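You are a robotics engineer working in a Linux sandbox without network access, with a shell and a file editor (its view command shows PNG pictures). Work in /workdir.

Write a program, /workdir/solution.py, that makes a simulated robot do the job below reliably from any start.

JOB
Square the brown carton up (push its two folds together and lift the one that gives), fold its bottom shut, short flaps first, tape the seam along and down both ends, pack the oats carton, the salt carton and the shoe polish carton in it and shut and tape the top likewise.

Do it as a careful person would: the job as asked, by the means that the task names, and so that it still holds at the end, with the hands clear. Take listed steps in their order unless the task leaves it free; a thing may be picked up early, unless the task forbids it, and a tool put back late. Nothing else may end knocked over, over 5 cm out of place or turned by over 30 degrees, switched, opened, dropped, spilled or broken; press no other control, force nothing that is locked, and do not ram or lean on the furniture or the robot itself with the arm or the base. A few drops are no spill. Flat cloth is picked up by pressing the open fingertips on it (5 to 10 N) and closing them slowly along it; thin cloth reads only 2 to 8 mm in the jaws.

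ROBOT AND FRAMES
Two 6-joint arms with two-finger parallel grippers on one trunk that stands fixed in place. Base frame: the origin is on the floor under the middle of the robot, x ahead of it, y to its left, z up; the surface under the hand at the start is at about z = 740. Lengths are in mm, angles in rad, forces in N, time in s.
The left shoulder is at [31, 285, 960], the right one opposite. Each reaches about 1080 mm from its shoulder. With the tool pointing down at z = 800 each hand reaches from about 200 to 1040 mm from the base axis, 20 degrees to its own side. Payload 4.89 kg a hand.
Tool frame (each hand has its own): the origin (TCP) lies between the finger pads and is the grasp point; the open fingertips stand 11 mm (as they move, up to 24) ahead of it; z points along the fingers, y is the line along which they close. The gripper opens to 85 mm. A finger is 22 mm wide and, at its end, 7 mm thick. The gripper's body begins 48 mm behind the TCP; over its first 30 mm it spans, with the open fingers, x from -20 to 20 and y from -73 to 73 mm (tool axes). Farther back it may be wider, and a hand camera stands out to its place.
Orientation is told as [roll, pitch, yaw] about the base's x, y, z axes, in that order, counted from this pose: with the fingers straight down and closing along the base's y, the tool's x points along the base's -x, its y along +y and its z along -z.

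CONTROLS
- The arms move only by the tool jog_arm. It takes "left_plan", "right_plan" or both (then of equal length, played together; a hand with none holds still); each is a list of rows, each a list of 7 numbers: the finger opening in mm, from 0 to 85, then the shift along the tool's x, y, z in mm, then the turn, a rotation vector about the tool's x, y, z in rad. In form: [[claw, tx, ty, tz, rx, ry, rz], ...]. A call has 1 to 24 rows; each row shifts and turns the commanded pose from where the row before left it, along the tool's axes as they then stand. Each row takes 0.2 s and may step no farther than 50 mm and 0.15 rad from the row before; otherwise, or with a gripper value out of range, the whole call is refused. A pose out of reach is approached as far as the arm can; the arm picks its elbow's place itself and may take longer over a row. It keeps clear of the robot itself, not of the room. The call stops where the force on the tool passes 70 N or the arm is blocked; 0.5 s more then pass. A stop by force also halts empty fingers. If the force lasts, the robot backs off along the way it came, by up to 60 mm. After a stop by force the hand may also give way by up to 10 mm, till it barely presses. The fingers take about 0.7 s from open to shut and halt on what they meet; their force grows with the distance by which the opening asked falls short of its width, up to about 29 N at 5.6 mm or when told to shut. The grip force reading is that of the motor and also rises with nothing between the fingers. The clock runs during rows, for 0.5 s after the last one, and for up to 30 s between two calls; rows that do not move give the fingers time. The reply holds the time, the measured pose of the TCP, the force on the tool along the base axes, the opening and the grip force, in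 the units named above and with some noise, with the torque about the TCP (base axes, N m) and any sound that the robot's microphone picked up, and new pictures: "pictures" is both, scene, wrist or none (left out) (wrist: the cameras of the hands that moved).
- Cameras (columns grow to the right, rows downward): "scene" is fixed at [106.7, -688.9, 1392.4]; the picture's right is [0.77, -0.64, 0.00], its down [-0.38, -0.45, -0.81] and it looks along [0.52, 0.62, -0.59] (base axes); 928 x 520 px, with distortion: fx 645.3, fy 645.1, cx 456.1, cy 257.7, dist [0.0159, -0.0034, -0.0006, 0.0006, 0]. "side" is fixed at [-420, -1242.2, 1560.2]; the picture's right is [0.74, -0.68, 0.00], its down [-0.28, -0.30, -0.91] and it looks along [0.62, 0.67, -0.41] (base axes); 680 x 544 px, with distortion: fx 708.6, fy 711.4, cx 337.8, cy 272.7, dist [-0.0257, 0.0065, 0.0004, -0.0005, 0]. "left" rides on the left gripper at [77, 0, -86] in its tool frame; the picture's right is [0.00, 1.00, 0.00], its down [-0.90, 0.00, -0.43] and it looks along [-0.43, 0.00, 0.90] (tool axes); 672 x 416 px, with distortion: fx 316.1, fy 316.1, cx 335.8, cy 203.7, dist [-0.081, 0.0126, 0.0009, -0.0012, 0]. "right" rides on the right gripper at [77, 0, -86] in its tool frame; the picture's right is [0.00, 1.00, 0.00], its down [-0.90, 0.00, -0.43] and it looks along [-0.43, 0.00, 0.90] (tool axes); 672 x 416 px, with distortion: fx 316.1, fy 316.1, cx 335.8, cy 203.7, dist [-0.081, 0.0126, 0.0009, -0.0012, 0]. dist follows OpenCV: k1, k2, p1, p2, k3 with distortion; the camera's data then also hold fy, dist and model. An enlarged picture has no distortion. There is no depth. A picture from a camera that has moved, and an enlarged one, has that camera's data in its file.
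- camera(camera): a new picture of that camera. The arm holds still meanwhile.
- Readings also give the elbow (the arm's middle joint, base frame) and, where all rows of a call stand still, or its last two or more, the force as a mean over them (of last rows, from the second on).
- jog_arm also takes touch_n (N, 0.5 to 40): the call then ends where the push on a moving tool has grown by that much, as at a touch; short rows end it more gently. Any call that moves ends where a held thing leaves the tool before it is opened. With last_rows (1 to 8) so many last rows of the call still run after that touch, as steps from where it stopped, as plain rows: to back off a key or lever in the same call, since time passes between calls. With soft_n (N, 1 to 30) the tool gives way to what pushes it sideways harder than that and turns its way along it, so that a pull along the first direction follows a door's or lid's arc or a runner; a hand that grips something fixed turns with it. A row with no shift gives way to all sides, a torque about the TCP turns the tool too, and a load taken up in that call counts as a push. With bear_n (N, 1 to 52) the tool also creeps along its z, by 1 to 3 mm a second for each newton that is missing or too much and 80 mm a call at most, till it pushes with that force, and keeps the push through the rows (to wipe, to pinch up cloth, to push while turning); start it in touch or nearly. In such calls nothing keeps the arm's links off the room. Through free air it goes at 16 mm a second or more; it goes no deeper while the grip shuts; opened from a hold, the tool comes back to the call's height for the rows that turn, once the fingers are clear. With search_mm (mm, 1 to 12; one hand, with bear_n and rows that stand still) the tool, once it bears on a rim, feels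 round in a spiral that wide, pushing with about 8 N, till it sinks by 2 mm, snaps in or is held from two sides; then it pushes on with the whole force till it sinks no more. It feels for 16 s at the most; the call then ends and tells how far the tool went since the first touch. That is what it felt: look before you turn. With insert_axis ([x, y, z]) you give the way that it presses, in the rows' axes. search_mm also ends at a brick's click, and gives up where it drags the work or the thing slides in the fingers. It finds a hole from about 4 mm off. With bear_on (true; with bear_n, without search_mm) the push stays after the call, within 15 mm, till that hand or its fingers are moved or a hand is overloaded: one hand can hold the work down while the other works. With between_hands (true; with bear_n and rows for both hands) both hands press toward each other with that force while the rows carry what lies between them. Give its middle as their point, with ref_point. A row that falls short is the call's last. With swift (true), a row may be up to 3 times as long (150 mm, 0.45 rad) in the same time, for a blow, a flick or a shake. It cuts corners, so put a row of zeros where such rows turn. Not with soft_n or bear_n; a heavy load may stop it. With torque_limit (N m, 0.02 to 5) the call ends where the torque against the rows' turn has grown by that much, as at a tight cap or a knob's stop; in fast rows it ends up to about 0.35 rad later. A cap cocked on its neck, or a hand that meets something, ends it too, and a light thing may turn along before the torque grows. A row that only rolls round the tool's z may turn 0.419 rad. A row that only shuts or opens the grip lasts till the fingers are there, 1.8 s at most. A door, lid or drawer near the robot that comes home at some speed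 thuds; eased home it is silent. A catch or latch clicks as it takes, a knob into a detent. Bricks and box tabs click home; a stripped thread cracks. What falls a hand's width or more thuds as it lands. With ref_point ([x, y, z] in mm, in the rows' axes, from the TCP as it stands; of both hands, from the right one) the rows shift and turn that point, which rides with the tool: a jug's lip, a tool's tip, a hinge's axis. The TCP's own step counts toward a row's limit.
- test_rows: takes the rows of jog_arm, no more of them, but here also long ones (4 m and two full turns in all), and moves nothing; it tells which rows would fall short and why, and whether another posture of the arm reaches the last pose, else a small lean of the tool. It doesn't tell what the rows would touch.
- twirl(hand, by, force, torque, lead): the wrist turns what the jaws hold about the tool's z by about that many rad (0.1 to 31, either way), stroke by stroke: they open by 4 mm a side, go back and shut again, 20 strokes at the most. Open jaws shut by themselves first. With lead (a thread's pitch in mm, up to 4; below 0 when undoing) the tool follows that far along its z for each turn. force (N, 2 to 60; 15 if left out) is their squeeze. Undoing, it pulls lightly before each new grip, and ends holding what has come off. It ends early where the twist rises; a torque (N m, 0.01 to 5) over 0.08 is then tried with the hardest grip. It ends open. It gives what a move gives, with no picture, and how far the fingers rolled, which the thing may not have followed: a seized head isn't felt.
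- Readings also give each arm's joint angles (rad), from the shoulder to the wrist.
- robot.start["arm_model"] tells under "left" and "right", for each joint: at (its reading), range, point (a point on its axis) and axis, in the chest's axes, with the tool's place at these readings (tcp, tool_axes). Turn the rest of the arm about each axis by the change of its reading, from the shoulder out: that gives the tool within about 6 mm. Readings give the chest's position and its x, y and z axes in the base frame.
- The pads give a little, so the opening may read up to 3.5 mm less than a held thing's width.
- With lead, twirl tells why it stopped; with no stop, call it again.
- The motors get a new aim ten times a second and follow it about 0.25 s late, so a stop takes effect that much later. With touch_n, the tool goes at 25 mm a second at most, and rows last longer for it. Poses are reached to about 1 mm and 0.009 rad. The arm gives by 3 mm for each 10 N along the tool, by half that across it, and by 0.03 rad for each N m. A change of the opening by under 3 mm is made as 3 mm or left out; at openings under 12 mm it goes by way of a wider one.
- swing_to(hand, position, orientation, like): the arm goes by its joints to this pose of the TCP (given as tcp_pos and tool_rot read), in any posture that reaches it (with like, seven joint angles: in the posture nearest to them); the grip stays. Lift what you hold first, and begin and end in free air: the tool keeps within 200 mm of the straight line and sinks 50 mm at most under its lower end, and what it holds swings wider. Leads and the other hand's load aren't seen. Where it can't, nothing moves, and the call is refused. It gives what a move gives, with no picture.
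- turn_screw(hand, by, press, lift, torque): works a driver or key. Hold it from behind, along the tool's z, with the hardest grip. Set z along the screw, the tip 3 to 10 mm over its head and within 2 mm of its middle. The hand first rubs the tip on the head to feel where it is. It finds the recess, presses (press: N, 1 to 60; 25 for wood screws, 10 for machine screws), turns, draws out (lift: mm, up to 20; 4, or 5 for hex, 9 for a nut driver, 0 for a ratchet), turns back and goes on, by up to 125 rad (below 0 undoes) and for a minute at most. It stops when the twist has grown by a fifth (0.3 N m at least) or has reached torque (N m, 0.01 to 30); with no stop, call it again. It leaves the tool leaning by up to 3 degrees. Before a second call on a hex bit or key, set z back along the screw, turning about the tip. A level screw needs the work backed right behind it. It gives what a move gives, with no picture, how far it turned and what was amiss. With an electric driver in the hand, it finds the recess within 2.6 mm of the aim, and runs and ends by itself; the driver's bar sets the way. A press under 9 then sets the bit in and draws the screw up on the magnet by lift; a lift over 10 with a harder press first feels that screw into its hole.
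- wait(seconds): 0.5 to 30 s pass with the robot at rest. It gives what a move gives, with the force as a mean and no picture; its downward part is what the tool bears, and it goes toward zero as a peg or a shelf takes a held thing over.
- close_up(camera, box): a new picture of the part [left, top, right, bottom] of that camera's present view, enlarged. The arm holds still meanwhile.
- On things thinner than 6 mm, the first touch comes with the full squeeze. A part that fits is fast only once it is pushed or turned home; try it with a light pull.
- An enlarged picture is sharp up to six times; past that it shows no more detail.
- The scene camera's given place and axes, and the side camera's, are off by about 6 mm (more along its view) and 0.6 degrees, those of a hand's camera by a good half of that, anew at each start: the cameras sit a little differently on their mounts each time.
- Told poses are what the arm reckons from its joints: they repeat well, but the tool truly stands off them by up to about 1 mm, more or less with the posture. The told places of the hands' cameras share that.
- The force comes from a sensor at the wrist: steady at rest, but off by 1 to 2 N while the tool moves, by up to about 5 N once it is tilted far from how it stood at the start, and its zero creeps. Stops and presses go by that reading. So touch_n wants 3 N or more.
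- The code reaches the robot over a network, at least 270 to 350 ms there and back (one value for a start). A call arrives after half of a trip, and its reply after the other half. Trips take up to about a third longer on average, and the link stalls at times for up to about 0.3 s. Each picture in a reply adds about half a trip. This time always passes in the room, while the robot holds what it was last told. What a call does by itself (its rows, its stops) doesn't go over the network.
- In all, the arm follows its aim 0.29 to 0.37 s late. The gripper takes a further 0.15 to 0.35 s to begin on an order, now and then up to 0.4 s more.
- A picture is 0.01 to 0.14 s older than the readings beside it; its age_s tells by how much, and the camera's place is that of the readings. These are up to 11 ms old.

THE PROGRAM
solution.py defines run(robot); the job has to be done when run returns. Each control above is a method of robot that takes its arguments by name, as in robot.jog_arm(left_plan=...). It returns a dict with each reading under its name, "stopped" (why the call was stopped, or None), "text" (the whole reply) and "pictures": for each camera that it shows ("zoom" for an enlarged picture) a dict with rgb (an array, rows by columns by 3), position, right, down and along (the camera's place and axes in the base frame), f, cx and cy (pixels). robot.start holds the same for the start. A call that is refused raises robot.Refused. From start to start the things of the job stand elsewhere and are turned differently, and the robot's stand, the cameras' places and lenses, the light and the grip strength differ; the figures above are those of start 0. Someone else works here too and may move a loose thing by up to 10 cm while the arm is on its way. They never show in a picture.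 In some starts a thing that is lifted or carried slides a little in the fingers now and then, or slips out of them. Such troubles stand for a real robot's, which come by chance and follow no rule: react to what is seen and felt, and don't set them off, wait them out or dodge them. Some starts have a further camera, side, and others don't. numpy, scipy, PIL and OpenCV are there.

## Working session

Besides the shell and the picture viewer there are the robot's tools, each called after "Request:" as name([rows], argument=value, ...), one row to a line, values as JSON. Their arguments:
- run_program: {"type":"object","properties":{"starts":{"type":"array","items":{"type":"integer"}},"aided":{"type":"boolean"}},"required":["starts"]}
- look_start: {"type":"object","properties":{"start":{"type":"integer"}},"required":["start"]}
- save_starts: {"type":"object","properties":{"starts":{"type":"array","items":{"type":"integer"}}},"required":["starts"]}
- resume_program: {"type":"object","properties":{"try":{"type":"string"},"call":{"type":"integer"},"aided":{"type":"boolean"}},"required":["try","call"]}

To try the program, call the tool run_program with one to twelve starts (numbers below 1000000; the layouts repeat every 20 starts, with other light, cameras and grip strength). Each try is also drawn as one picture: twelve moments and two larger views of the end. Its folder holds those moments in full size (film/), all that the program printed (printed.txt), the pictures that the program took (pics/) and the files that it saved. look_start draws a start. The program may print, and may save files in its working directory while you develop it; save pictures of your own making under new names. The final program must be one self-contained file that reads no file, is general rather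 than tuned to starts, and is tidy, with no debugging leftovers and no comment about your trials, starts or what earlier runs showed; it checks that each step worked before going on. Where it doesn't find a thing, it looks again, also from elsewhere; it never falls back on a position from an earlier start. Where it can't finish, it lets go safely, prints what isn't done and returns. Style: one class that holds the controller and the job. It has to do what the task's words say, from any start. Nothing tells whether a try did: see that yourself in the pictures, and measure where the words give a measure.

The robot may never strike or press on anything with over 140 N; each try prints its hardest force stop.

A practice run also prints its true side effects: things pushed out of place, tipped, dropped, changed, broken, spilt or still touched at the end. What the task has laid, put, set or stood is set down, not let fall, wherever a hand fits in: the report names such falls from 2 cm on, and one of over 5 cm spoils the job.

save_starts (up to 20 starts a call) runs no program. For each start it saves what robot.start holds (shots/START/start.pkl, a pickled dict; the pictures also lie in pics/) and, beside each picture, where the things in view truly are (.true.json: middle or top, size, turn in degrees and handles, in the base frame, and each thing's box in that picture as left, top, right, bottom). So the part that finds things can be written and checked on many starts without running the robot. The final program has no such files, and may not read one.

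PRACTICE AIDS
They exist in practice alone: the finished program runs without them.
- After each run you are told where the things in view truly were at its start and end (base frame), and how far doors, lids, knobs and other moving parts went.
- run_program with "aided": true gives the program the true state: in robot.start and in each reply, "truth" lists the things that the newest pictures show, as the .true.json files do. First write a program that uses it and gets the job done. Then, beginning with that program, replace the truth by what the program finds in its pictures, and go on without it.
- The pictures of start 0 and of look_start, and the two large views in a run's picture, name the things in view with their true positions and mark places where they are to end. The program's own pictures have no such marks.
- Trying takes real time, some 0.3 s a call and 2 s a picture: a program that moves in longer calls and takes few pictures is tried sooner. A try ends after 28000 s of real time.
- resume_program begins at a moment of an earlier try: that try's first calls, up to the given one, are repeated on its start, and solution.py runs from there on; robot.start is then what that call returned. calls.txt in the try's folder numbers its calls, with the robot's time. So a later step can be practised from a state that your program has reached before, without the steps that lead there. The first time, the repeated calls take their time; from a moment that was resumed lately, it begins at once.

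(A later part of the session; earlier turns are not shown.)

```bash
cd /workdir; cat src/h_pack.py
```

```text
    # ------------------------------------------------------------------ packing

    def see_good(self, hand, name):
        near = self.goods[name]
        self.goods[name] = self.search(name + " carton", lambda views: self.find_good(views, name, near),
                                       np.r_[near[:2], self.table + near[5]], (hand,), out=110.0, over=330.0)
        return self.goods[name]

    def grasp(self, good):
        """The pose for a grip across a good's width, a little beyond its middle as the camera sees it."""
        def cost(pose):
            yaw = bearing(pose[1][:, 0])
            return (self.crowding(self.headroom, patch(20, 25, (80, 0)), (*good[:2], yaw), 10.0)
                    + 0.1 * abs(wrap(yaw - 170.0)) + 300.0 * self.is_cramped(pose))

        middle = np.r_[good[:2], self.table + GOOD_GRIP]
        return min(((middle - 14.0 * side, leaning(side), good[4] + 19.0)
                    for side in (heading(good[2]), -heading(good[2]))), key=cost)

    def take_good(self, hand, name):
        blocked = None
        for _ in range(6):
            good = self.see_good(hand, name)
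            pose = self.grasp(good)
            if self.is_cramped(pose) or blocked is not None and np.linalg.norm(good[:2] - blocked) < 8.0:
                others = [other[:2] for other in self.goods.values() if other is not good]
                good[:2] += self.draw_aside(hand, np.r_[good[:2], self.table + good[5]], others)
                continue
            self.travel(**{hand: shifted(pose, 60.0 * Z)})
            if self.move(**{hand: pose}, step=4.0, touch=6.0):
                blocked = good[:2]
                continue
            seen = self.find_good([self.view(hand)], name, good)
            if seen is not None and np.linalg.norm(seen[:2] - good[:2]) < 10.0:
                if self.grip(hand, good[4] - 5.0) < good[4] + 3.0 and self.reading[hand + "_grip_force"] > 4.0:
                    self.held[hand] = name
                    return
            self.let_go(hand, pose[2], 60.0)
        raise Trouble(f"the {name} carton could not be taken")

    def inside(self, hand, along, height, across=-20.0):
        """A hand in the open carton, so high over its floor; it leans where it would not reach."""
        middle, u, v = self.carton_axes()
        spot = np.r_[middle[:2], self.table + FLOOR + GOOD_GRIP] + along * u + across * v
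        lean = np.clip(self.stretch(hand, (spot, leaning(v)))[0] - 790.0, 0.0, 40.0) / 4
        return self.within_reach(hand, (spot + (height - GOOD_GRIP) * Z, turn(v, -lean) @ leaning(v)), 830.0)

    def look_inside(self, hand):
        """The colours of what lies in the carton, at points 10 mm apart."""
        self.travel(**{hand: (*self.inside(hand, 0.0, 260.0), 85.0)}, clear=270.0)
        view, (x, y, _) = self.view(hand), self.carton["middle"]
        spots = placed(patch(110, 75), x, y, self.table + FLOOR + 35.0, self.carton["yaw"])
        return np.column_stack([weight * self.sample(view, spots, layer)
                                for layer, weight in (("red", 1.0), ("blue", 1.0), ("light", 0.4))])

    def set_good_in(self, hand, along):
        """Lower the held good into the carton until it rests on something, and let it go."""
        for _ in range(3):
            self.travel(**{hand: self.inside(hand, along, 245.0)}, clear=255.0)
            if not self.move(**{hand: self.inside(hand, along, 75.0)}, step=5.0, touch=6.0):
                self.feel_down(hand, 62.0)
                return self.let_go(hand, self.gap[hand] + 17.0, 55.0)
            self.move(**{hand: self.inside(hand, along, 245.0)}, step=15.0)
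            self.see_carton(hands=set(HANDS) - {hand})
        raise Trouble(f"the {self.held[hand]} carton does not go in")

    def push_to_end(self, hand, end):
        """Push the good that was set down last on to one end of the carton."""
        above, behind, pushed = (self.inside(hand, along * end, height, -15.0)
                                 for along, height in ((-16.0, 100.0), (-16.0, 38.0), (44.0, 38.0)))
        self.move(**{hand: [self.inside(hand, 0.0, 100.0), (*above, 0.0)]}, step=15.0)
        self.move(**{hand: [behind, pushed]}, step=5.0, touch=8.0)
        self.move(**{hand: shifted(self.aim[hand], 50.0 * Z - 8.0 * end * heading(self.carton["yaw"]))}, step=15.0)

    def pack_good(self, name, end):
        """Put a good in the carton, at one end or in the middle, and see that it lies there."""
        for _ in range(5):
            hand, other = sorted(HANDS, key=lambda hand: max(self.stretch(hand, self.grasp(self.goods[name]))[0], 770))
            self.see_carton(hands=(other,))
            before = self.look_inside(hand)
            self.take_good(hand, name)
            try:
                self.set_good_in(hand, 38.0 * end)
                if end:
                    self.push_to_end(hand, end)
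                self.move(**{hand: [self.inside(hand, 0.0, height) for height in (110.0, 245.0)]}, step=20.0)
            except Slipped:
                self.goods[name][:2] = self.pose(hand)[0][:2]
            changed = 100.0 * np.sum(np.linalg.norm(self.look_inside(hand) - before, axis=1) > 0.2)
            if changed > 0.45 * np.prod(self.goods[name][3:5]):
                del self.goods[name]
                return
        raise Trouble(f"the {name} carton is not in the brown one")

    def pack(self):
        for name, end in (("oats", -1), ("salt", 1), ("shoe polish", 0)):
            self.pack_good(name, end)

    # ------------------------------------------------------------------ the job

    def stand_down(self):
        """Set down whatever a hand still holds, and lift both hands clear."""
        for hand in HANDS:
            with suppress(Trouble, Slipped, self.robot.Refused):
                self.aim[hand] = self.pose(hand)
                if self.held[hand]:
                    self.feel_down(hand, self.aim[hand][0][2] - self.table)
                    self.let_go(hand, 85.0)
                self.move(**{hand: self.flight(hand, self.aim[hand], self.table + 330.0)[0]}, step=15.0)

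    def work(self):
        steps = [("finding the things", self.survey),
                 ("squaring the carton", self.square),
                 ("standing it bottom up", self.stand_bottom_up),
                 ("folding its bottom", self.fold_flaps),
                 ("taping its bottom", self.tape),
                 ("standing it upright", self.stand_upright),
                 ("packing the goods", self.pack),
                 ("folding its top", self.fold_flaps),
                 ("taping its top", self.tape)]
        try:
            while steps:
                steps[0][1]()
                steps.pop(0)
        except (Trouble, Slipped, self.robot.Refused) as trouble:
            self.stand_down()
            print(f"Stopped because {trouble}. Not done: {', '.join(name for name, _ in steps)}.")
        else:
            print("The carton is packed and taped shut.")


def run(robot):
    CartonPacker(robot).work()
```

```bash
cd /workdir; cat src/a_head.py src/b_move.py
```

```text
"""Square a flat carton up, tape its bottom, pack three goods in it and tape its top.

Lengths are in mm, forces in N and angles in degrees unless a name says otherwise.
A pose is (position, axes) or (position, axes, finger opening).
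The carton's axes: u along its length towards the right hand, v across it, z up.
"""
from contextlib import suppress

import cv2
import numpy as np
from scipy.optimize import least_squares
from scipy.spatial.transform import Rotation

X, Y, Z = np.eye(3)
HANDS = ("left", "right")
DOWN = np.diag([-1.0, 1.0, -1.0])

# The carton: half sizes over the walls, and each flap's hinge (out from and over the middle).
HALF_LENGTH, HALF_WIDTH, HALF_HEIGHT = 123.7, 88.3, 50.5
LONG_WALL, SHORT_WALL, FLAP = 240.0, 170.0, 86.0
SHORT_HINGE, LONG_HINGE = (122.0, 46.0), (86.5, 50.5)
SHUT, FLOOR = 52.5, 8.5
HALF_FLAT = (LONG_WALL + SHORT_WALL) / 2
SEAM_YAW = -45.0

# The tape gun in its own axes: from its middle, x towards the roller and z along the roll's axle.
GUN_LYING, GUN_YAW = 29.0, 155.0
GUN_NOSE, GUN_DRAWN, GUN_TAIL = 133.0, -85.0, -132.0
GUN_HANDLE = np.array([-108.0, 0.0, 0.0])
GUN_GRIP = np.array([-72.0, 0.0, 2.0])
GUN_ROLL = np.array([17.0, 27.0, 0.0])
GUN_ROLLER = np.array([121.0, -33.0, 0.0])
GUN_HULL = np.array([[-173.0, 0.0, -GUN_LYING], [GUN_NOSE, 0.0, -GUN_LYING], [GUN_NOSE, 0.0, GUN_LYING]])
GUN_HELD = np.array([[1.0, 0.0, 1.0], [0.0, -2 ** 0.5, 0.0], [1.0, 0.0, -1.0]]) / 2 ** 0.5

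# The ways that the gun can rest, on either side and then on its edges: its axes, its middle's height
# and the yaw at which the arm can right it.
UPRIGHT, FLIPPED = 0, 1
GUN_RESTS = [(Rotation.from_euler("xy", (roll, pitch), degrees=True).as_matrix(), height, yaw)
             for roll, pitch, height, yaw in ((0, 0, GUN_LYING, 20.0), (180, -3, 30.0, 135.0), (-90, -21, 72.0, 20.0),
                                              (-90, 50, 83.0, 20.0), (90, -7, 31.0, 200.0))]

# What a pixel shows.
HIDDEN, OTHER, TABLE, CARD, RED, AMBER, PINK, WHITE, DARK = range(9)
GUN_KINDS = (RED, PINK), (TABLE, CARD, AMBER, DARK, WHITE)

# How high over its foot a good is gripped; each good's size and the pixel kinds of its faces.
GOOD_GRIP = 27.0
GOODS = {
    "salt": ((95.0, 52.0, 36.0), (PINK,)),
    "oats": ((130.0, 55.0, 40.0), (WHITE,)),
    "shoe polish": ((75.0, 52.0, 30.0), (DARK, OTHER)),
}

# Top views of the table: corner, cells along x and y, and a cell's size.
MAP_CORNER, MAP_CELLS, CELL = np.array([250.0, -900.0]), (280, 470), 3.0


def unit(vector):
    return np.asarray(vector, float) / np.linalg.norm(vector)


def turn(axis, degrees):
    return Rotation.from_rotvec(unit(axis) * np.radians(degrees)).as_matrix()


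def cos(degrees):
    return np.cos(np.radians(degrees))


def sin(degrees):
    return np.sin(np.radians(degrees))


def heading(yaw):
    return np.array([cos(yaw), sin(yaw), 0.0])


def bearing(vector):
    return np.degrees(np.arctan2(vector[1], vector[0]))


def wrap(degrees, middle=0.0, period=360.0):
    return (degrees - middle + period / 2) % period - period / 2 + middle


def leaning(camera_side, lean=0.0):
    """Tool axes with the fingers down and the wrist leaning towards the camera's side."""
    x = cos(lean) * camera_side - sin(lean) * Z
    z = -sin(lean) * camera_side - cos(lean) * Z
    return np.column_stack([x, np.cross(z, x), z])


def tip_reach(gap):
    """How far the fingertips stand ahead of the TCP."""
    return np.sqrt(57.0 ** 2 - (gap / 2 - 5) ** 2) - 33.0


def tip_at(point, axes, gap, x=0.0, y=0.0, back=0.0):
    """The pose that brings a point of the fingers, given from their tips, to a place."""
    return point - axes @ np.array([x, y, tip_reach(gap) - back]), axes, gap


def shifted(pose, shift):
    return (pose[0] + shift, *pose[1:])


def looking(place, target):
    """The pose that puts a hand's camera at a place, with the target clear above the fingers."""
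    away = place - target
    slant = np.degrees(np.arctan2(np.hypot(*away[:2]), away[2]))
    axes = leaning(unit(away * [1, 1, 0]), slant - 15.0)
    return place - axes @ np.array([77.0, 0.0, -86.0]), axes, 85.0


def box_faces(low, high):
    """The six faces of a box between two corners."""
    corners = np.array([[x, y, z] for x in (low[0], high[0]) for y in (low[1], high[1])
                        for z in (low[2], high[2])], float)
    return corners[[[0, 1, 3, 2], [4, 5, 7, 6], [0, 1, 5, 4], [2, 3, 7, 6], [0, 2, 6, 4], [1, 3, 7, 5]]]


def flat_faces():
    """The upper layer of the flat carton, from its middle on the table."""
    faces = []
    for length, near, far in ((207.0, -50.5, 50.5), (203.0, -137.2, -50.5), (203.0, 50.5, 137.2)):
        faces.append([[-length, near, 2.0], [length, near, 9.0], [length, far, 9.0], [-length, far, 2.0]])
    return np.array(faces)


def carton_faces(upper, lower):
    """Walls and flaps of the squared carton about its middle; flap angles go +u, -u, +v, -v."""
    faces = []
    for out, angle in zip((X, -X, Y, -Y), upper):
        along = np.cross(Z, out)
        short = out[0] != 0
        depth, half = (HALF_LENGTH, HALF_WIDTH) if short else (HALF_WIDTH, HALF_LENGTH)
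        height = (SHORT_HINGE if short else LONG_HINGE)[1]
        strips = [(out * depth - HALF_HEIGHT * Z, out * depth + HALF_HEIGHT * Z, half - 1.5)]
        for up, fold in ((Z, angle), (-Z, lower)):
            hinge = out * (depth - 1.0) + height * up
            strips.append((hinge, hinge + FLAP * (cos(fold) * up - sin(fold) * out), half - 5.0))
        for start, end, width in strips:
            faces.append([start - width * along, start + width * along,
                          end + width * along, end - width * along])
    return np.array(faces)


def gun_faces(radius=37.3, heights=(22.0,)):
    """The gun's handle and discs round the roll's axle, in its own axes; left alone, its red parts."""
    faces = list(box_faces((-65, -10.5, -13), (65, 10.5, 13)) + GUN_HANDLE)
    for height in heights:
        rim = [GUN_ROLL + radius * heading(yaw) + height * Z for yaw in range(0, 400, 20)]
        faces += [[GUN_ROLL + height * Z, *rim[i:i + 3]] for i in range(0, 18, 2)]
    return np.array(faces)


def placed(faces, x, y, z, yaw):
    return faces @ turn(Z, yaw).T + np.array([x, y, z])


def patch(half_x, half_y, middle=(0.0, 0.0)):
    """Points about 10 mm apart that cover a rectangle."""
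    xs, ys = (np.linspace(-half, half, int(half / 5) + 2) for half in (half_x, half_y))
    return np.array([[middle[0] + x, middle[1] + y, 0.0] for x in xs for y in ys])


class Trouble(Exception):
    """A step did not go as it should."""


class Slipped(Exception):
    """A held thing left the fingers."""


class CartonPacker:
    """Controller and job."""

    def __init__(self, robot):
        self.robot = robot
        self.reading = robot.start
        self.aim = {hand: self.pose(hand) for hand in HANDS}
        self.gap = {hand: 85.0 for hand in HANDS}
        self.held = {hand: None for hand in HANDS}
        self.mount = {hand: np.zeros(6) for hand in HANDS}
        self.green = {}
        self.heard = ""
        self.table = 740.0
        chest = np.array(robot.start["chest position"], float)
        self.shoulder = {hand: chest + robot.start["arm_model"][hand]["point"][0] for hand in HANDS}

    # ------------------------------------------------------------------ moving

    def pose(self, hand):
        axes = Rotation.from_euler("xyz", self.reading[hand + "_tool_rot"]).as_matrix() @ DOWN
        return np.array(self.reading[hand + "_tcp_pos"], float), axes

    def force(self, hand):
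        return np.array(self.reading[hand + "_ft_force"], float)

    def steady_force(self, hand):
        self.reading = self.robot.wait(seconds=0.5)
        return self.force(hand)

    def split(self, paths, step):
        """Cut the hands' way points into an equal number of short steps."""
        steps = {hand: [] for hand in paths}
        last = {hand: (*self.aim[hand], self.gap[hand]) for hand in paths}
        for index in range(max(map(len, paths.values()))):
            legs, count = {}, 1
            for hand, path in paths.items():
                goal = (*path[min(index, len(path) - 1)], last[hand][2])[:3]
                shift = goal[0] - last[hand][0]
                spin = Rotation.from_matrix(last[hand][1].T @ goal[1]).as_rotvec()
                count = max(count, int(np.ceil(max(np.linalg.norm(shift) / step, np.linalg.norm(spin) / 0.14))))
                legs[hand] = goal, shift, spin
            for hand, (goal, shift, spin) in legs.items():
                position, axes, _ = last[hand]
                for part in np.arange(1, count + 1) / count:
                    steps[hand].append((position + part * shift,
                                        axes @ Rotation.from_rotvec(part * spin).as_matrix(), goal[2]))
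                last[hand] = goal
        return steps

    def rows(self, hand, steps):
        rows = []
        for position, axes, gap in steps:
            before, was = self.aim[hand]
            spin = Rotation.from_matrix(was.T @ axes).as_rotvec()
            rows.append([float(value) for value in (gap, *(was.T @ (position - before)), *spin)])
            self.aim[hand], self.gap[hand] = (position, axes), float(gap)
        return rows

    def move(self, left=None, right=None, step=40.0, touch=None, loaded=False):
        """Move through way points; True if a touch of that many newtons ended the move.

        A loaded move keeps the aim, and so the push; any other takes the reached pose as the aim.
        """
        paths = {hand: path if isinstance(path, list) else [path]
                 for hand, path in zip(HANDS, (left, right)) if path is not None}
        options = {} if touch is None else {"touch_n": touch}
        moved, restarts = list(paths), 0
        while all(paths.values()):
            steps = self.split(paths, step)
            plans = {hand + "_plan": self.rows(hand, path[:24]) for hand, path in steps.items()}
            self.reading = self.robot.jog_arm(**plans, **options)
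            self.heard += str(self.reading.get("heard", ""))
            stop, done = self.reading["stopped"], 24
            if stop:
                count = len(next(iter(steps.values())))
                steps = {hand: steps.get(hand, count * [(*self.aim[hand], self.gap[hand])]) for hand in HANDS}
                self.aim = {hand: self.pose(hand) for hand in HANDS}
                if "left the tool" not in stop:
                    if touch is None:
                        raise Trouble("an arm was stopped: " + stop)
                    return True
                restarts += 1
                if any(self.held[hand] and f"({hand} hand)" in stop for hand in HANDS):
                    self.held = dict.fromkeys(HANDS)
                    raise Slipped("a held thing left the fingers")
                if restarts > 3:
                    raise Trouble("an arm was stopped again and again")
                done = int(np.argmin(sum(
                    np.array([self.distance(pose, self.aim[hand]) for pose in path[:24]])
                    for hand, path in steps.items())))
            elif not loaded:
                missed = max(self.distance(self.pose(hand), self.aim[hand]) for hand in moved)
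                self.aim.update({hand: self.pose(hand) for hand in moved})
                if missed > 25.0:
                    raise Trouble("a pose is out of reach")
            paths = {hand: path[done:] for hand, path in steps.items()}
        return False

    @staticmethod
    def distance(first, second):
        angle = Rotation.from_matrix(first[1].T @ second[1]).magnitude()
        return np.linalg.norm(first[0] - second[0]) + 150.0 * angle

    def stretch(self, hand, pose):
        """The distance from the shoulder to the forearm's end in a pose, and the way the arm points."""
        wrist = pose[0] - 242.0 * pose[1][:, 2] - self.shoulder[hand]
        aside = np.arcsin(min(133.0 / np.hypot(*wrist[:2]), 1.0)) * (1 if hand == "left" else -1)
        way = heading(bearing(wrist) + np.degrees(aside))
        end = wrist - 100.0 * unit(np.cross(pose[1][:, 2], np.cross(Z, way)))
        return np.hypot(end @ way, end[2]), way

    def within_reach(self, hand, pose, most=800.0):
        """A pose in free air, moved level as far as it takes for the arm to reach it with ease."""
        for _ in range(3):
            stretch, way = self.stretch(hand, pose)
            pose = shifted(pose, (np.clip(stretch, 230.0, most) - stretch) * way)
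        return pose

    def flight(self, hand, goal, height):
        """Way points up, across and down to a pose, turning the way that the wrist can go."""
        ends = []
        for position, axes in (self.aim[hand], goal[:2]):
            hinge = np.cross(-Z, axes[:, 2])
            lean = hinge * np.arccos(np.clip(-axes[2, 2], -1, 1)) / max(np.linalg.norm(hinge), 1e-9)
            side = -Rotation.from_rotvec(-lean).apply(axes[:, 0])
            yaw = wrap(bearing(side), bearing(self.stretch(hand, (position, axes))[1]))
            ends.append(np.r_[position[:2], max(position[2], height), lean, yaw])
        path = [(ends[0][:3], self.aim[hand][1])]
        for state in np.linspace(*ends, 5)[1:]:
            axes = Rotation.from_rotvec(state[3:6]).as_matrix() @ turn(Z, state[6]) @ DOWN
            path.append((state[:3], axes, *goal[2:]))
        return [self.within_reach(hand, pose) for pose in path] + [goal]

    def travel(self, left=None, right=None, clear=330.0):
        """Take the hands to poses, crossing at least so high over the table."""
        self.move(**{hand: self.flight(hand, goal, self.table + clear)
                     for hand, goal in zip(HANDS, (left, right)) if goal is not None}, step=48.0)

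    def grip(self, hand, gap):
        """Open or shut the fingers and return the opening that they reach."""
        self.move(**{hand: (*self.aim[hand], gap)}, loaded=True)
        return self.reading[hand + "_finger_gap"]

    def let_go(self, hand, gap, rise=90.0):
        self.held[hand] = None
        self.grip(hand, gap)
        self.move(**{hand: shifted(self.aim[hand], rise * Z)}, step=15.0)
```

```bash
cd /workdir; cat src/c_see.py
```

```text
    # ------------------------------------------------------------------ seeing

    def view(self, hand):
        return self.read_picture(hand, self.robot.camera(camera=hand)["pictures"][hand])

    def read_picture(self, hand, picture):
        """A hand camera's picture with its geometry and the kind of each pixel."""
        view = {
            "hand": hand,
            "place": np.array(picture["position"], float),
            "axes": np.array([picture[key] for key in ("right", "down", "along")], float),
            "focal": np.array([picture["f"], picture.get("fy", picture["f"])]),
            "centre": np.array([picture["cx"], picture["cy"]]),
            "lens": picture.get("dist", (0.0,) * 5),
        }
        colour = np.log(cv2.GaussianBlur(np.float32(picture["rgb"]), (0, 0), 0.7) + 4.0)
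        light = colour[..., 1]
        tone = np.dstack([colour[..., 0] - light, colour[..., 2] - light, light])
        greenish = tone[(tone[..., 0] < -0.15) & (tone[..., 1] < 0.02) & (light > 3.8)]
        if len(greenish) > 0.04 * light.size or hand not in self.green:
            self.green[hand] = np.median(greenish, axis=0)
        red, blue, light = np.moveaxis(tone - self.green[hand], 2, 0)
        kinds = np.full(light.shape, OTHER, np.uint8)
        kinds[light > 0.15] = WHITE
        kinds[light < -0.55] = DARK
        green = np.uint8((red < 0.13) & (red + blue < 0.14) & (blue > -0.17) & (light > -0.9))
        kinds[cv2.morphologyEx(green, cv2.MORPH_OPEN, np.ones((5, 5), np.uint8)) > 0] = TABLE
        kinds[(red > 0.24) & (blue < -0.08) & (light > -1.2)] = CARD
        kinds[(red > 0.36) & (blue > 0.12)] = PINK
        kinds[(red > 0.4) & (blue < -0.48)] = AMBER
        kinds[(red > 0.72) & (blue > -0.25) & (blue < 0.25 * red)] = RED
        position, axes = self.pose(hand)
        inner = self.reading[hand + "_finger_gap"] / 2
        tip = tip_reach(2 * inner)
        for side in (1, -1):
            finger = [[x * half, side * y, z] for x in (1, -1) for half, y, z in (
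                (14, inner - 3, tip + 3), (14, inner + 11, tip + 3), (22, inner + 26, tip - 40),
                (22, inner - 12, tip - 45), (22, 78, -55), (22, 0, -62))]
            hull = cv2.convexHull(np.int32(self.project(view, position + finger @ axes.T)))
            cv2.fillConvexPoly(kinds, hull, HIDDEN)
        return dict(view, kinds=kinds, red=red, blue=blue, light=light)

    def project(self, view, points):
        """Pixels of points in the base frame."""
        mount = self.mount[view["hand"]]
        axes = Rotation.from_rotvec(np.radians(mount[3:])).as_matrix() @ view["axes"]
        local = (points - view["place"]) @ axes.T + mount[:3]
        x, y = np.moveaxis(np.clip(local[..., :2] / np.maximum(local[..., 2:], 1.0), -4, 4), -1, 0)
        k1, k2, p1, p2, _ = view["lens"]
        square = np.minimum(x * x + y * y, 2.5)
        gain = 1 + k1 * square + k2 * square ** 2
        bent = np.stack([x * gain + 2 * p1 * x * y + p2 * (square + 2 * x * x),
                         y * gain + 2 * p2 * x * y + p1 * (square + 2 * y * y)], axis=-1)
        return bent * view["focal"] + view["centre"]

    def sample(self, view, points, layer="kinds"):
        column, row = np.moveaxis(np.rint(self.project(view, points)).astype(int), -1, 0)
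        rows, columns = view["kinds"].shape
        seen = (column >= 0) & (column < columns) & (row >= 0) & (row < rows)
        return np.where(seen, view[layer][np.clip(row, 0, rows - 1), np.clip(column, 0, columns - 1)], HIDDEN)

    def grid(self, height):
        cells = np.moveaxis(np.indices(MAP_CELLS), 0, -1) * CELL + MAP_CORNER
        return np.dstack([cells, np.full(MAP_CELLS, self.table + height)])

    def top_views(self, views, height):
        """What each view shows on the map's cells at a height over the table."""
        grid = self.grid(height)
        return np.array([self.sample(view, grid) for view in views])

    @staticmethod
    def share(tops, kinds):
        return np.isin(tops, kinds).sum(axis=0) / np.maximum((tops != HIDDEN).sum(axis=0), 1)

    @staticmethod
    def edge_points(faces):
        parts = np.linspace(0.08, 0.92, 8)[:, None]
        return (faces[:, :, None] + parts * (np.roll(faces, -1, axis=1) - faces)[:, :, None]).reshape(-1, 3)

    def match_outline(self, view, faces, sides, reach):
        """Pair the points on a model's outline with the nearest edges across it in a view."""
        points = self.edge_points(faces)
        pixels = self.project(view, points)
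        along = np.repeat(np.diff(pixels.reshape(-1, 8, 2)[:, ::7], axis=1)[:, 0], 8, axis=0)
        length = np.linalg.norm(along, axis=1)
        normals = along[:, ::-1] * [1, -1] / np.maximum(length, 1e-6)[:, None]
        shape = np.zeros(view["kinds"].shape, np.float32)
        for polygon in pixels.reshape(len(faces), -1, 2):
            corners = np.int32(np.round(cv2.convexHull(np.float32(polygon)) * 8))
            cv2.fillConvexPoly(shape, corners, 1.0, shift=3)

        def across(image, offsets):
            at = np.float32(pixels[:, None] + offsets[:, None] * normals[:, None])
            return cv2.remap(image, at[..., 0], at[..., 1], cv2.INTER_LINEAR)

        cover = across(shape, np.array([-2.5, 2.5]))
        normals *= np.sign(cover[:, 0] - cover[:, 1])[:, None]
        outline = (abs(cover[:, 0] - cover[:, 1]) > 0.9) & (length > 4)
        outline &= across(np.float32(view["kinds"] != HIDDEN), np.array([-4.0, 4.0])).min(axis=1) > 0.9
        offsets = np.arange(-reach - 3, reach + 3.1, 0.5)
        profile = across(sides, offsets)
        steps = cv2.filter2D(profile, -1, np.float32([[1] * 6 + [0] + [-1] * 6]) / 12)[:, 6:-6]
        best = np.argmax(steps - 0.15 * abs(offsets[6:-6]) / reach, axis=1)
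        found = np.flatnonzero(outline & (steps[np.arange(len(best)), best] > 0.62))
        edges = pixels[found] + offsets[6:-6][best[found], None] * normals[found]
        return found, normals[found], edges, int(outline.sum())

    def fit(self, views, model, guess, spread, inside, outside, reaches=(12, 8, 5, 3)):
        """Fit a model's outline to the views; gives its values and the share of it that was met."""
        sides = [np.float32(np.isin(view["kinds"], inside)) - np.isin(view["kinds"], outside) for view in views]
        values = guess = np.array(guess, float)

        def misses(values):
            points = self.edge_points(model(values))
            return [((self.project(view, points[found]) - edges) * normals).sum(axis=1)
                    for view, (found, normals, edges, _) in zip(views, matches)]

        def cost(values):
            softened = np.concatenate(misses(values)) / scale
            return np.r_[np.sign(softened) * np.sqrt(np.log1p(softened ** 2)), 0.7 * (values - guess) / spread]

        for reach in reaches:
            faces, scale = model(values), max(1.0, reach / 4)
            matches = [self.match_outline(view, faces, image, reach) for view, image in zip(views, sides)]
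            values = values + least_squares(lambda change: cost(values + change), np.zeros(len(guess)),
                                            x_scale=spread, max_nfev=12).x
        met = sum((abs(miss) < 2.0).sum() for miss in misses(values))
        return values, met / max(sum(match[3] for match in matches), 30)

    @staticmethod
    def best_matches(layers, yaws, count):
        """Places (x, y, yaw) where patterns of points lie best on maps; layers are (map, points, weight)."""
        scores = []
        for yaw in yaws:
            score = 0.0
            for image, points, weight in layers:
                cells = np.rint(points @ turn(Z, yaw).T / CELL).astype(int)
                half = abs(cells).max()
                kernel = np.zeros((2 * half + 1,) * 2, np.float32)
                np.add.at(kernel, (cells[:, 0] + half, cells[:, 1] + half), weight / len(points))
                score = score + cv2.filter2D(np.float32(image), -1, kernel, borderType=cv2.BORDER_CONSTANT)
            scores.append(score)
        scores, places = np.array(scores), []
        for _ in range(count):
            index, row, column = np.unravel_index(np.argmax(scores), scores.shape)
            places.append(np.r_[MAP_CORNER + CELL * np.array([row, column]), yaws[index]])
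            scores[:, max(row - 12, 0):row + 13, max(column - 12, 0):column + 13] = -np.inf
        return places

    @staticmethod
    def border(half_x, half_y):
        points = patch(half_x, half_y)
        return points[(abs(points[:, :2]) > [half_x - 1, half_y - 1]).any(axis=1)]

    def guess_flat(self, views):
        card = self.share(self.top_views(views, 7.0), (CARD,))
        layers = [(card, patch(200, 131), 1.0), (card, self.border(214, 145), -0.5)]
        return self.best_matches(layers, np.arange(-180.0, 0.0, 4.0), 1)[0]

    def find_flat(self, views, calibrate=False):
        """Middle and yaw of the flat carton; it can also serve to true up the cameras' mounts."""
        def model(values):
            if calibrate:
                self.mount = {"left": values[3:9], "right": values[9:]}
            return placed(flat_faces(), values[0], values[1], self.table, values[2])

        spread = [15.0, 15.0, 5.0] + calibrate * 2 * [2.5, 2.5, 3.0, 0.3, 0.3, 0.3]
        guess = np.r_[self.guess_flat(views), self.mount["left"], self.mount["right"]][:len(spread)]
        values, met = self.fit(views, model, guess, spread, (CARD,), (TABLE, OTHER, WHITE, PINK))
        model(values)
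        return values[:3] if met > 0.6 else None

    def find_good(self, views, name, near=None):
        """A good that lies on the table, as (x, y, yaw, length, width, height); near a place, also on its side."""
        (length, width, height), colours = GOODS[name]
        sizes = [(length, width, height)] + (near is not None) * [(length, height, width)]
        best, best_score = None, 1.2 if near is None else 1.05
        for size in sizes:
            half = np.array(size) / 2
            face, ring = patch(*half[:2] - 4), self.border(*half[:2] + 10)
            tops = self.top_views(views, size[2])
            table = np.minimum(2 * self.share(tops, (TABLE,)), 1.0)
            colour = self.share(tops, colours)
            if near is not None:
                colour -= 3.0 * (np.linalg.norm(self.grid(0.0)[..., :2] - near[:2], axis=2) > 200)

            def model(place, points=box_faces(-half, half)):
                return placed(points, place[0], place[1], self.table + half[2], place[2])

            layers = [(colour, face, 0.4), (table, face, -1.0), (table, ring, 1.0)]
            for guess in self.best_matches(layers, np.arange(0.0, 180.0, 10.0), 3):
                place, met = self.fit(views, model, guess, [10.0, 10.0, 10.0],
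                                      (OTHER, CARD, PINK, WHITE, DARK, AMBER, RED), (TABLE,), (8, 5, 3))
                top = np.concatenate([self.sample(view, model(place, face + half[2] * Z)) for view in views])
                apart = np.any([self.sample(view, model(place, ring)) == TABLE for view in views], axis=0).mean()
                coloured = self.share(top, colours)
                score = met + 0.5 * apart + min(coloured, 0.4) - 0.1 * sizes.index(size)
                if coloured > 0.25 and score > best_score:
                    best, best_score = np.r_[place, size], score
        return best

    def find_gun(self, views):
        """Middle and yaw of the tape gun that lies on the table."""
        hub, handle = (self.top_views(views, GUN_LYING + height) for height in (22.0, 8.0))
        ring = np.array([GUN_ROLL + 45.0 * heading(yaw) for yaw in range(0, 360, 10)])
        sides = np.concatenate([patch(45, 1, (-120, side)) for side in (22, -22)])
        layers = [(self.share(handle, (RED, PINK)), patch(58, 7, GUN_HANDLE), 1.0), (self.share(handle, (TABLE,)), sides, 0.5),
                  (self.share(hub, (RED,)), patch(23, 23, GUN_ROLL), 1.0), (self.share(hub, (AMBER,)), ring, 1.0)]
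        guess = self.best_matches(layers, np.arange(-180.0, 180.0, 4.0), 1)[0]
        values, met = self.fit(
            views, lambda values: placed(gun_faces(), values[0], values[1], self.table + GUN_LYING, values[2]),
            guess, [10.0, 10.0, 5.0], *GUN_KINDS)
        return values if met > 0.5 else None

    def find_fallen_gun(self, views):
        """Middle and yaw of the tape gun however it rests on the table, and the way that it rests."""
        amber = cv2.blur(np.float32(self.share(self.top_views(views, 45.0), (AMBER,))), (35, 35))
        rolls = self.grid(0.0)[::2, ::2][amber[::2, ::2] >= 0.5 * amber.max()]
        rolls = rolls[::len(rolls) // 600 + 1]
        handle = np.outer(np.linspace(-165.0, -85.0, 6), X)
        rim = np.array([GUN_ROLL + 44.0 * heading(yaw) for yaw in range(0, 360, 45)])
        faces = gun_faces(53.0, (-22.0, -8.0, 8.0, 22.0))
        found = []
        for rest, (axes, height, _) in enumerate(GUN_RESTS):
            def model(place, points=faces):
                return placed(points @ axes.T, place[0], place[1], self.table + height, place[2])

            def cover(points, yaw, kinds):
                spots = rolls[:, None] + placed(points @ axes.T - axes @ GUN_ROLL * [1, 1, 0], 0, 0, height, yaw)
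                return np.mean([np.isin(self.sample(view, spots), kinds) for view in views], axis=(0, 2))

            yaws = np.arange(0.0, 360.0, 6.0)
            scores = np.array([cover(handle, yaw, (RED, PINK)) + cover(rim, yaw, (AMBER, RED)) for yaw in yaws])
            index, roll = np.unravel_index(np.argmax(scores), scores.shape)
            guess = np.r_[(rolls[roll] - turn(Z, yaws[index]) @ axes @ GUN_ROLL)[:2], yaws[index]]
            place, met = self.fit(views, model, guess, [10.0, 10.0, 6.0], (RED, PINK, AMBER), (TABLE, CARD, DARK))
            found.append((met + scores.max(), rest, place))
        score, rest, place = max(found)
        return (place, rest) if score > 1.2 else None

    def find_carton(self, views, guess, flaps, flap_spread):
        """The squared carton near a guess of it, with its shear and its upper flaps' angles."""
        def model(values):
            x, y, yaw, shear = values[:4]
            faces = carton_faces(values[4:], 90.0 if guess["stance"] == "upright" else 0.0)
            faces = faces @ np.array([[1, 0, 0], [cos(shear), sin(shear), 0], [0, 0, 1]])
            if guess["stance"] == "lying":
                return placed(faces @ turn(X, 90).T, x, y, self.table + HALF_WIDTH * sin(shear), yaw)
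            return placed(faces, x, y, guess["middle"][2], yaw)

        spread = [20.0, 20.0, 6.0, 10.0 if guess["stance"] == "lying" else 2.0, *flap_spread]
        best, best_met = None, 0.0
        for offset in [np.zeros(3)] + [70.0 * heading(yaw) for yaw in range(0, 360, 60)]:
            start = [*(guess["middle"] + offset)[:2], guess["yaw"], guess["shear"], *flaps]
            values, met = self.fit(views, model, start, spread, (CARD, AMBER),
                                   (TABLE, OTHER, WHITE, PINK, DARK), (30, 18, 10, 6, 3))
            if met > best_met:
                best, best_met = values, met
            if met > 0.75:
                break
        if best_met < 0.55:
            return None
        middle = np.r_[best[:2], guess["middle"][2]]
        return dict(guess, middle=middle, yaw=best[2], shear=best[3], flaps=best[4:])

    def look(self, **poses):
        self.travel(**{hand: self.within_reach(hand, pose) for hand, pose in poses.items()})
        return [self.view(hand) for hand in poses]

    def search(self, what, find, target, hands=HANDS, out=330.0, over=400.0):
        """Look at a place from one side after another until the thing is found."""
        views = []
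        for side, farther in ((135.0, 1.0), (90.0, 1.0), (170.0, 1.25)):
            places = {"left": heading(side), "right": heading(-side)}
            views = views[-2:] + self.look(**{
                hand: looking(target + out * places[hand] + farther * over * Z, target) for hand in hands})
            found = find(views)
            if found is not None:
                return found
        raise Trouble(f"the {what} was not found")

    def see_carton(self, flaps=(0.0,) * 4, flap_spread=(6.0,) * 4, hands=HANDS):
        self.carton = self.search("carton", lambda views: self.find_carton(views, self.carton, flaps, flap_spread),
                                  self.carton["middle"] + 10.0 * Z, hands)

    def survey(self):
        """Find the carton, the goods, the gun and the free part of the table."""
        def over(x, y, to_y):
            return looking(np.array([x, y, self.table + 540.0]), np.array([x, to_y, self.table]))

        views = self.look(left=over(620.0, 60.0, -130.0), right=over(620.0, -400.0, -250.0))
        x, y, _ = self.guess_flat(views)
        views += self.look(left=over(620.0, y + 520.0, y + 360.0), right=over(620.0, y - 560.0, y - 400.0))
        for angle in (135.0, 165.0, 100.0):
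            middle = np.array([x, y, self.table])
            views += self.look(**{hand: looking(middle + 330.0 * heading(side * angle) + 460.0 * Z, middle)
                                  for hand, side in zip(HANDS, (1, -1))})
            self.flat = self.find_flat(views, calibrate=True)
            self.goods = {name: self.find_good(views, name) for name in GOODS}
            self.gun = self.find_gun(views)
            if all(found is not None for found in (self.flat, self.gun, *self.goods.values())):
                return self.map_table(views)
        raise Trouble("the carton, the tape gun or one of the goods was not found")

    def cells(self, points):
        cells = np.rint((points[..., :2] - MAP_CORNER) / CELL).astype(int)
        return tuple(np.moveaxis(np.clip(cells, 0, np.array(MAP_CELLS) - 1), -1, 0))

    def footprint(self, points, place, margin):
        mask = np.zeros(MAP_CELLS, np.uint8)
        mask[self.cells(placed(points, place[0], place[1], 0.0, place[2]))] = 1
        return cv2.distanceTransform(1 - mask, cv2.DIST_L2, 5) * CELL <= margin

    def map_table(self, views):
        """Note the table's near edge, and for each cell the distance to any thing and to a tall one."""
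        free = self.share(self.top_views(views, 0.0), (TABLE,)) > 0.3
        free |= self.footprint(patch(207, 137), self.flat, 9.0)
        free = cv2.morphologyEx(np.uint8(free), cv2.MORPH_OPEN, np.ones((3, 3), np.uint8)) > 0
        column = self.cells(self.flat)[1]
        first = int(np.median(np.argmax(free[:, max(column - 110, 0):column + 110], axis=0)))
        self.near_edge = MAP_CORNER[0] + CELL * first
        free[:first + 4] = True
        gun = np.concatenate([patch(65, 12, GUN_HANDLE), patch(55, 55, GUN_ROLL), patch(30, 22, (105, -22))])
        things = [(gun, self.gun)] + [(patch(*good[3:5] / 2 - 4), good) for good in self.goods.values()]
        low = np.any([self.footprint(points, place, 7.0) for points, place in things], axis=0)
        beside = np.any([self.footprint(points, place, 40.0) for points, place in things], axis=0)
        tall = cv2.morphologyEx(np.uint8(~free & ~beside), cv2.MORPH_OPEN, np.ones((7, 7), np.uint8)) > 0
        self.room, self.headroom = (cv2.distanceTransform(np.uint8(~taken), cv2.DIST_L2, 5) * CELL
                                    for taken in (low | tall, tall))

    def crowding(self, room, points, place, wanted):
        """By how much points about a place (x, y, yaw) lack the wanted room, summed over them."""
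        spots = placed(points, place[0], place[1], 0.0, place[2])
        return np.maximum(wanted - room[self.cells(spots)], 0.0).sum()

    def from_carton(self, spots):
        """The shortest level ways from the standing carton to spots of the table."""
        axes = turn(Z, self.carton["yaw"])
        local = (spots - self.carton["middle"]) @ axes
        half = np.array([HALF_LENGTH, HALF_WIDTH, np.inf])
        return (local - np.clip(local, -half, half)) @ axes.T

    def room_at(self, spots):
        """How far spots of the table are from the carton, from other tall things and from the table's edges."""
        return np.min([self.headroom[self.cells(spots)], np.linalg.norm(self.from_carton(spots), axis=-1),
                       spots[..., 0] - self.near_edge], axis=0)

    def is_cramped(self, pose):
        """Whether the carton is in the way of a hand that points down."""
        outline = np.concatenate([patch(20, 70), patch(75, 25, (20, 0))])
        return np.linalg.norm(self.from_carton(pose[0] + outline @ pose[1].T), axis=1).min() < 8.0

    def draw_aside(self, hand, top, others=()):
        """Press on the top of a thing that the fingers cannot get at, and draw it by a shift to a freer spot."""
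        def room(shift):
            spot = top + shift
            return min([self.room_at(spot), *(np.linalg.norm(spot[:2] - other) - 40.0 for other in others)])

        shift = max((80.0 * heading(yaw) for yaw in range(0, 360, 20)), key=room)
        axes = leaning(unit(self.from_carton(top) + 0.01 * shift), 25.0)
        self.travel(**{hand: tip_at(top + 20.0 * Z, axes, 0.0, x=11)})
        if not self.move(**{hand: shifted(self.aim[hand], -35.0 * Z)}, step=1.5, touch=4.0):
            return np.zeros(2)
        pressing = shifted(self.aim[hand], -1.5 * Z)
        self.move(**{hand: [pressing, shifted(pressing, shift)]}, step=8.0, loaded=True)
        self.move(**{hand: shifted(self.aim[hand], 30.0 * Z)})
        return shift[:2]
```

```bash
cd /workdir; cat src/d_square.py src/e_flaps.py
```

```text
    # ------------------------------------------------------------------ squaring

    def see_flat(self):
        self.flat = self.search("flat carton", self.find_flat, np.r_[self.flat[:2], self.table])

    def squaring_place(self):
        """The nearest place for the flat carton that leaves room for the fingers at both folds."""
        fingers = np.concatenate([patch(19, 48, (side * (HALF_FLAT + 23), 0)) for side in (1, -1)])
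        outline = self.border(HALF_FLAT, 137)
        walls = self.border(HALF_FLAT + 30, 55)

        def cost(change):
            place = self.flat + change
            overhang = self.near_edge + 15 - placed(walls, place[0], place[1], 0.0, place[2])[:, 0].min()
            rubbing = max(self.crowding(self.room, outline, self.flat + part * change, 6.0) for part in (0.3, 0.6, 1))
            return (self.crowding(self.room, fingers, place, 9.0) + rubbing + 3.0 * max(overhang, 0.0)
                    + self.crowding(self.headroom, outline, place, 15.0)
                    + 0.1 * np.hypot(*change[:2]) + 0.3 * abs(change[2]) + 8.0 * change.any())

        shifts = np.arange(-120.0, 121.0, 10.0)
        spins = np.array([0.0, 0.5, 1.0]) * (-90.0 - self.flat[2])
        return self.flat + min((np.array([x, y, spin]) for x in shifts for y in shifts for spin in spins), key=cost)

    def slide_flat(self, goal):
        """Press on the flat carton with both hands and slide it to a place."""
        def pressing(place, height):
            u = heading(place[2])
            return {hand: tip_at(np.r_[place[:2], self.table + height] + side * 150.0 * u, leaning(side * u), 60.0)
                    for hand, side in zip(HANDS, (-1, 1))}

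        self.travel(**pressing(self.flat, 25.0))
        sunk = {hand: self.feel_down(hand, 25.0) for hand in HANDS}
        path = [pressing(place, 25.0) for place in np.linspace(self.flat, goal, 6)]
        self.move(**{hand: [shifted(poses[hand], -(sunk[hand] + 1.5) * Z) for poses in path] for hand in HANDS},
                  step=12.0, loaded=True)
        self.flat = goal

    def feel_down(self, hand, depth):
        """Lower a hand until it touches, and tell how far it sank."""
        start = self.aim[hand]
        if not self.move(**{hand: shifted(start, -depth * Z)}, step=1.5, touch=4.0):
            raise Trouble("nothing was felt under the fingers")
        return start[0][2] - self.aim[hand][0][2]

    def lift_fold(self):
        """Push the two folds together, lift the right one and bend the tube past square."""
        u = heading(self.flat[2])
        middle = np.r_[self.flat[:2], self.table]
        sides = dict(zip(HANDS, (-u, u)))
        self.travel(**{hand: tip_at(middle + (HALF_FLAT + 9) * out + 70.0 * Z, leaning(out), 60.0, x=-11)
                       for hand, out in sides.items()})
        if self.move(**{hand: shifted(self.aim[hand], -60.0 * Z) for hand in HANDS}, step=5.0, touch=6.0):
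            return False
        sunk = {hand: self.feel_down(hand, 18.0) for hand in HANDS}
        if abs(sunk["left"] - sunk["right"]) > 4.0:
            return False
        self.table += 10.0 - np.mean(list(sunk.values()))
        self.move(**{hand: shifted(self.aim[hand], 2.0 * Z) for hand in HANDS})
        if not self.move(**{hand: shifted(self.aim[hand], -16.0 * out) for hand, out in sides.items()},
                         step=1.5, touch=5.0):
            return False
        folds = {hand: self.aim[hand][0] + self.aim[hand][1] @ [-11.0, 0.0, tip_reach(60.0)] for hand in HANDS}
        hinge = folds["right"] - SHORT_WALL * u + 1.5 * Z

        def stop(angle):
            lean = np.interp(angle, [55, 95], [0, 35])
            slide = np.interp(angle, [20, 70], [0, 110]) + min(8.0, 48.0 / angle)
            return tip_at(folds["left"] + slide * u + 22.0 * sin(lean) * Z, leaning(-u, lean), 60.0, x=-11)

        def lifter(angle):
            fold = hinge + SHORT_WALL * (cos(angle) * u + sin(angle) * Z)
            push = np.clip(48.0 / angle, 2.0, 8.0) * unit(fold - hinge + LONG_WALL * u)
            slide = np.interp(angle, [20, 70], [0, 110])
            lean = np.interp(angle, [0, 50, 95, 135], [0, 12, 44, 56])
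            return tip_at(fold - push + slide * u, leaning(u, -lean), 60.0, x=-11,
                          back=np.interp(angle, [50, 95], [9, 14]))

        self.move(left=shifted(self.aim["left"], 8.0 * u), right=shifted(self.aim["right"], -8.0 * u),
                  step=2.0, loaded=True)
        angles = [3, 4, 5, 6, 8, 10, 13, 16, *range(20, 101, 4)]
        self.move(left=[stop(angle) for angle in angles], right=[lifter(angle) for angle in angles], loaded=True)
        away = shifted(stop(100), -20.0 * u + 15.0 * Z)
        self.move(left=[away, shifted(away, -150.0 * u + 220.0 * Z)], loaded=True)
        self.move(right=[lifter(angle) for angle in range(104, 129, 4)], loaded=True)
        self.robot.wait(seconds=3.0)
        self.move(right=[lifter(angle) for angle in range(124, 55, -4)], loaded=True)
        self.move(right=shifted(self.aim["right"], 15.0 * u + 60.0 * Z))
        middle = hinge + (110.0 - LONG_WALL / 2 + 20.0) * u
        self.carton = {"stance": "lying", "middle": np.r_[middle[:2], self.table + HALF_WIDTH],
                       "yaw": self.flat[2], "shear": 76.0}
        return True

    def square(self):
        for _ in range(4):
            goal = self.squaring_place()
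            if np.any(goal != self.flat):
                self.slide_flat(goal)
                self.see_flat()
            if self.lift_fold():
                self.see_carton()
                if self.carton["shear"] > 60.0:
                    return
            self.survey()
        raise Trouble("the carton did not open")

    # ------------------------------------------------------------------ turning the carton

    def work_place(self):
        """Where the carton is shut: in easy reach, wholly on the table and clear of other things."""
        turning = np.concatenate([patch(124, 140), patch(175, 55)])
        standing = patch(165, 90)
        wrist = patch(15, 20, (290, -15))

        def cost(place):
            return (self.crowding(self.room, turning, (*place, -90.0), 10.0)
                    + self.crowding(self.room, standing, (*place, SEAM_YAW), 15.0)
                    + self.crowding(self.headroom, wrist, (*place, SEAM_YAW), 8.0)
                    + 0.5 * max(self.near_edge + 160.0 - place[0], 0.0)
                    + 5.0 * max(self.near_edge + 125.0 - place[0], 0.0)
                    + 2.0 * max(np.linalg.norm(place - self.shoulder["left"][:2]) - 850.0, 0.0)
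                    + 0.3 * abs(place[0] - 600.0) + 0.1 * abs(place[1] + 180.0))

        return np.array(min(((x, y) for x in np.arange(480.0, 741.0, 10.0) for y in np.arange(-360.0, 1.0, 10.0)),
                            key=cost))

    def flanking(self, stations, **options):
        """Move both open hands along the end walls; stations are (middle, yaw, roll, distance out)."""
        paths = {hand: [tip_at(middle + side * out * heading(yaw),
                               turn(heading(yaw), roll) @ leaning(side * heading(yaw), 30.0), 85.0, x=-11)
                        for middle, yaw, roll, out in stations] for hand, side in zip(HANDS, (-1, 1))}
        if options.pop("fly", False):
            return self.travel(**{hand: path[0] for hand, path in paths.items()})
        return self.move(**paths, **options)

    def handle(self, moves):
        """Take the carton between both hands once for each move: a new yaw, and a stance or None."""
        place = self.work_place()
        heights = {"lying": HALF_WIDTH, "bottom up": HALF_HEIGHT + FLAP, "upright": SHUT}
        self.flanking([(self.carton["middle"] + 70.0 * Z, self.carton["yaw"], 0.0, 160.0)], fly=True)
        for yaw, stance in moves:
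            middle, was = self.carton["middle"], self.carton["yaw"]
            roll, tumble = (55.0, 90.0) if stance else (0.0, 0.0)
            stance = stance or self.carton["stance"]
            self.flanking([(middle + 30.0 * Z, was, roll, 155.0), (middle, was, roll, 145.0)])
            free = self.force("right") - self.force("left")
            self.flanking([(middle, was, roll, 119.0)], step=3.0, loaded=True)
            if (self.force("right") - self.force("left") - free) @ heading(was) < 10.0:
                raise Trouble("the carton is not between the hands")
            before, after = heights[self.carton["stance"]], heights[stance]
            lifted = np.r_[place, middle[2] + 10.0]
            path = [(middle + 10.0 * Z + part * (lifted - middle - 10.0 * Z), was + part * (yaw - was), roll, 119.0)
                    for part in np.linspace(0, 1, 9)]
            path += [(np.r_[place, self.table + 10.0 + before * cos(angle) + after * sin(angle)],
                      yaw, roll - angle, 119.0) for angle in np.arange(6.0, tumble + 1, 6.0)]
            self.flanking(path, step=20.0, loaded=True)
            middle = np.r_[place, self.table + after]
            self.flanking([(middle, yaw, roll - tumble, 119.0), (middle, yaw, roll - tumble, 135.0)],
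                          step=3.0, loaded=True)
            self.flanking([(middle, yaw, roll - tumble, 145.0), (middle + 30.0 * Z, yaw, roll - tumble, 155.0)])
            self.carton = {"stance": stance, "middle": middle, "yaw": yaw, "shear": 90.0}
        self.see_carton()

    def stand_bottom_up(self):
        self.handle([(-90.0, "bottom up"), (SEAM_YAW, None)])

    def stand_upright(self):
        self.handle([(-90.0, None), (-90.0, "lying"), (-90.0, "upright"), (SEAM_YAW, None)])

    # ------------------------------------------------------------------ flaps

    def carton_axes(self):
        u = heading(self.carton["yaw"])
        return self.carton["middle"], u, np.cross(Z, u)

    def on_flap(self, out, hinge, angle, radius, aside=0.0):
        """A point on the outer face of the upper flap on one side, and the face's normal."""
        normal = sin(angle) * Z + cos(angle) * out
        along = cos(angle) * Z - sin(angle) * out
        return (self.carton["middle"] + hinge[0] * out + hinge[1] * Z + radius * along + 2.0 * normal + aside, normal)

    def pushing_flap(self, out, hinge, angle, radius, lean, aside=0.0):
        """Shut fingers with the edge of their tips that leads against a flap's face."""
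        point, normal = self.on_flap(out, hinge, angle, radius, aside)
        axes = leaning(out, lean)
        return tip_at(point + 11.0 * abs(axes[:, 0] @ normal) * normal, axes, 0.0)

    def crease_short_flaps(self):
        """Bend both short flaps over at once, so that their pushes cancel."""
        _, u, _ = self.carton_axes()
        sides = dict(zip(HANDS, (-u, u)))

        def bending(angle, out):
            point, _ = self.on_flap(out, SHORT_HINGE, angle, 62.0 if angle <= 90 else 40.0)
            return tip_at(point, leaning(out), 0.0, x=-11 if angle <= 90 else 11)

        self.travel(**{hand: shifted(bending(0, out), 28.0 * out) for hand, out in sides.items()})
        angles = [*range(0, 91, 6), 96, 101]
        self.move(**{hand: [bending(angle, out) for angle in angles] for hand, out in sides.items()},
                  step=8.0, loaded=True)
        self.move(**{hand: [bending(angle, out) for angle in (90, 75, 60, 45, 35)] for hand, out in sides.items()},
                  step=12.0)
        self.see_carton((55.0, 55.0, 0.0, 0.0), (15.0, 15.0, 6.0, 6.0))

    def fold_long_flap(self, hand, out, start, aside):
        """Press a long flap down by its edge, which does not slide the light carton, and hold it."""
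        def edge(angle):
            return tip_at(self.on_flap(out, LONG_HINGE, angle, FLAP, aside)[0], leaning(out, 25.0), 0.0)

        self.travel(**{hand: shifted(edge(start), 14.0 * Z)}, clear=self.carton["middle"][2] - self.table + 200.0)
        path = [edge(angle) for angle in np.arange(start, 66.0, 5.0)]
        path += [self.pushing_flap(out, LONG_HINGE, angle, 75.0, 25.0, aside) for angle in (70, 80, 90)]
        if self.move(**{hand: path}, step=6.0, touch=18.0, loaded=True):
            raise Trouble("a long flap is jammed")

    def release_long_flap(self, hand, out, aside):
        path = [self.pushing_flap(out, LONG_HINGE, angle, 75.0, 25.0, aside) for angle in (70, 50, 35)]
        self.move(**{hand: path + [shifted(path[-1], 70.0 * Z + 40.0 * out + 3.0 * aside)]}, step=25.0)

    def fold_flaps(self):
        """Fold the short flaps in and the long ones over them; these then keep the short ones down."""
        self.crease_short_flaps()
        _, u, v = self.carton_axes()
        far_long, near_long = self.carton["flaps"][2:]

        def pusher(angle, radius):
            return self.pushing_flap(-u, SHORT_HINGE, angle, radius, 40.0)

        def holder(angle, radius):
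            point, _ = self.on_flap(u, SHORT_HINGE, angle, radius, -45.0 * v)
            return tip_at(point - 42.5 * u, leaning(-v), 85.0)

        self.travel(left=shifted(pusher(45, 45.0), 25.0 * Z), right=shifted(holder(45, 62.0), 25.0 * Z))
        self.move(left=pusher(52, 45.0), right=holder(52, 62.0), step=10.0)
        jammed = self.move(left=[pusher(angle, 42.0) for angle in (70, 80, 93)], step=8.0, touch=18.0, loaded=True)
        if jammed or self.move(right=[holder(68, 66.0), holder(80, 75.0), holder(92, 79.5)],
                               step=8.0, touch=18.0, loaded=True):
            raise Trouble("a short flap is jammed")
        self.move(left=shifted(self.aim["left"], -40.0 * u + 80.0 * Z))
        self.fold_long_flap("left", v, far_long, -50.0 * u)
        self.move(right=shifted(self.aim["right"], 130.0 * Z - 60.0 * v))
        self.release_long_flap("left", v, -50.0 * u)
        self.fold_long_flap("right", -v, near_long, 0.0 * u)
        self.release_long_flap("right", -v, 0.0 * u)
        self.see_carton((80.0, 80.0, 46.0, 46.0), (8.0, 8.0, 12.0, 12.0))
        if min(self.carton["flaps"][2:]) < 30.0:
            raise Trouble("a long flap stands open")
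```

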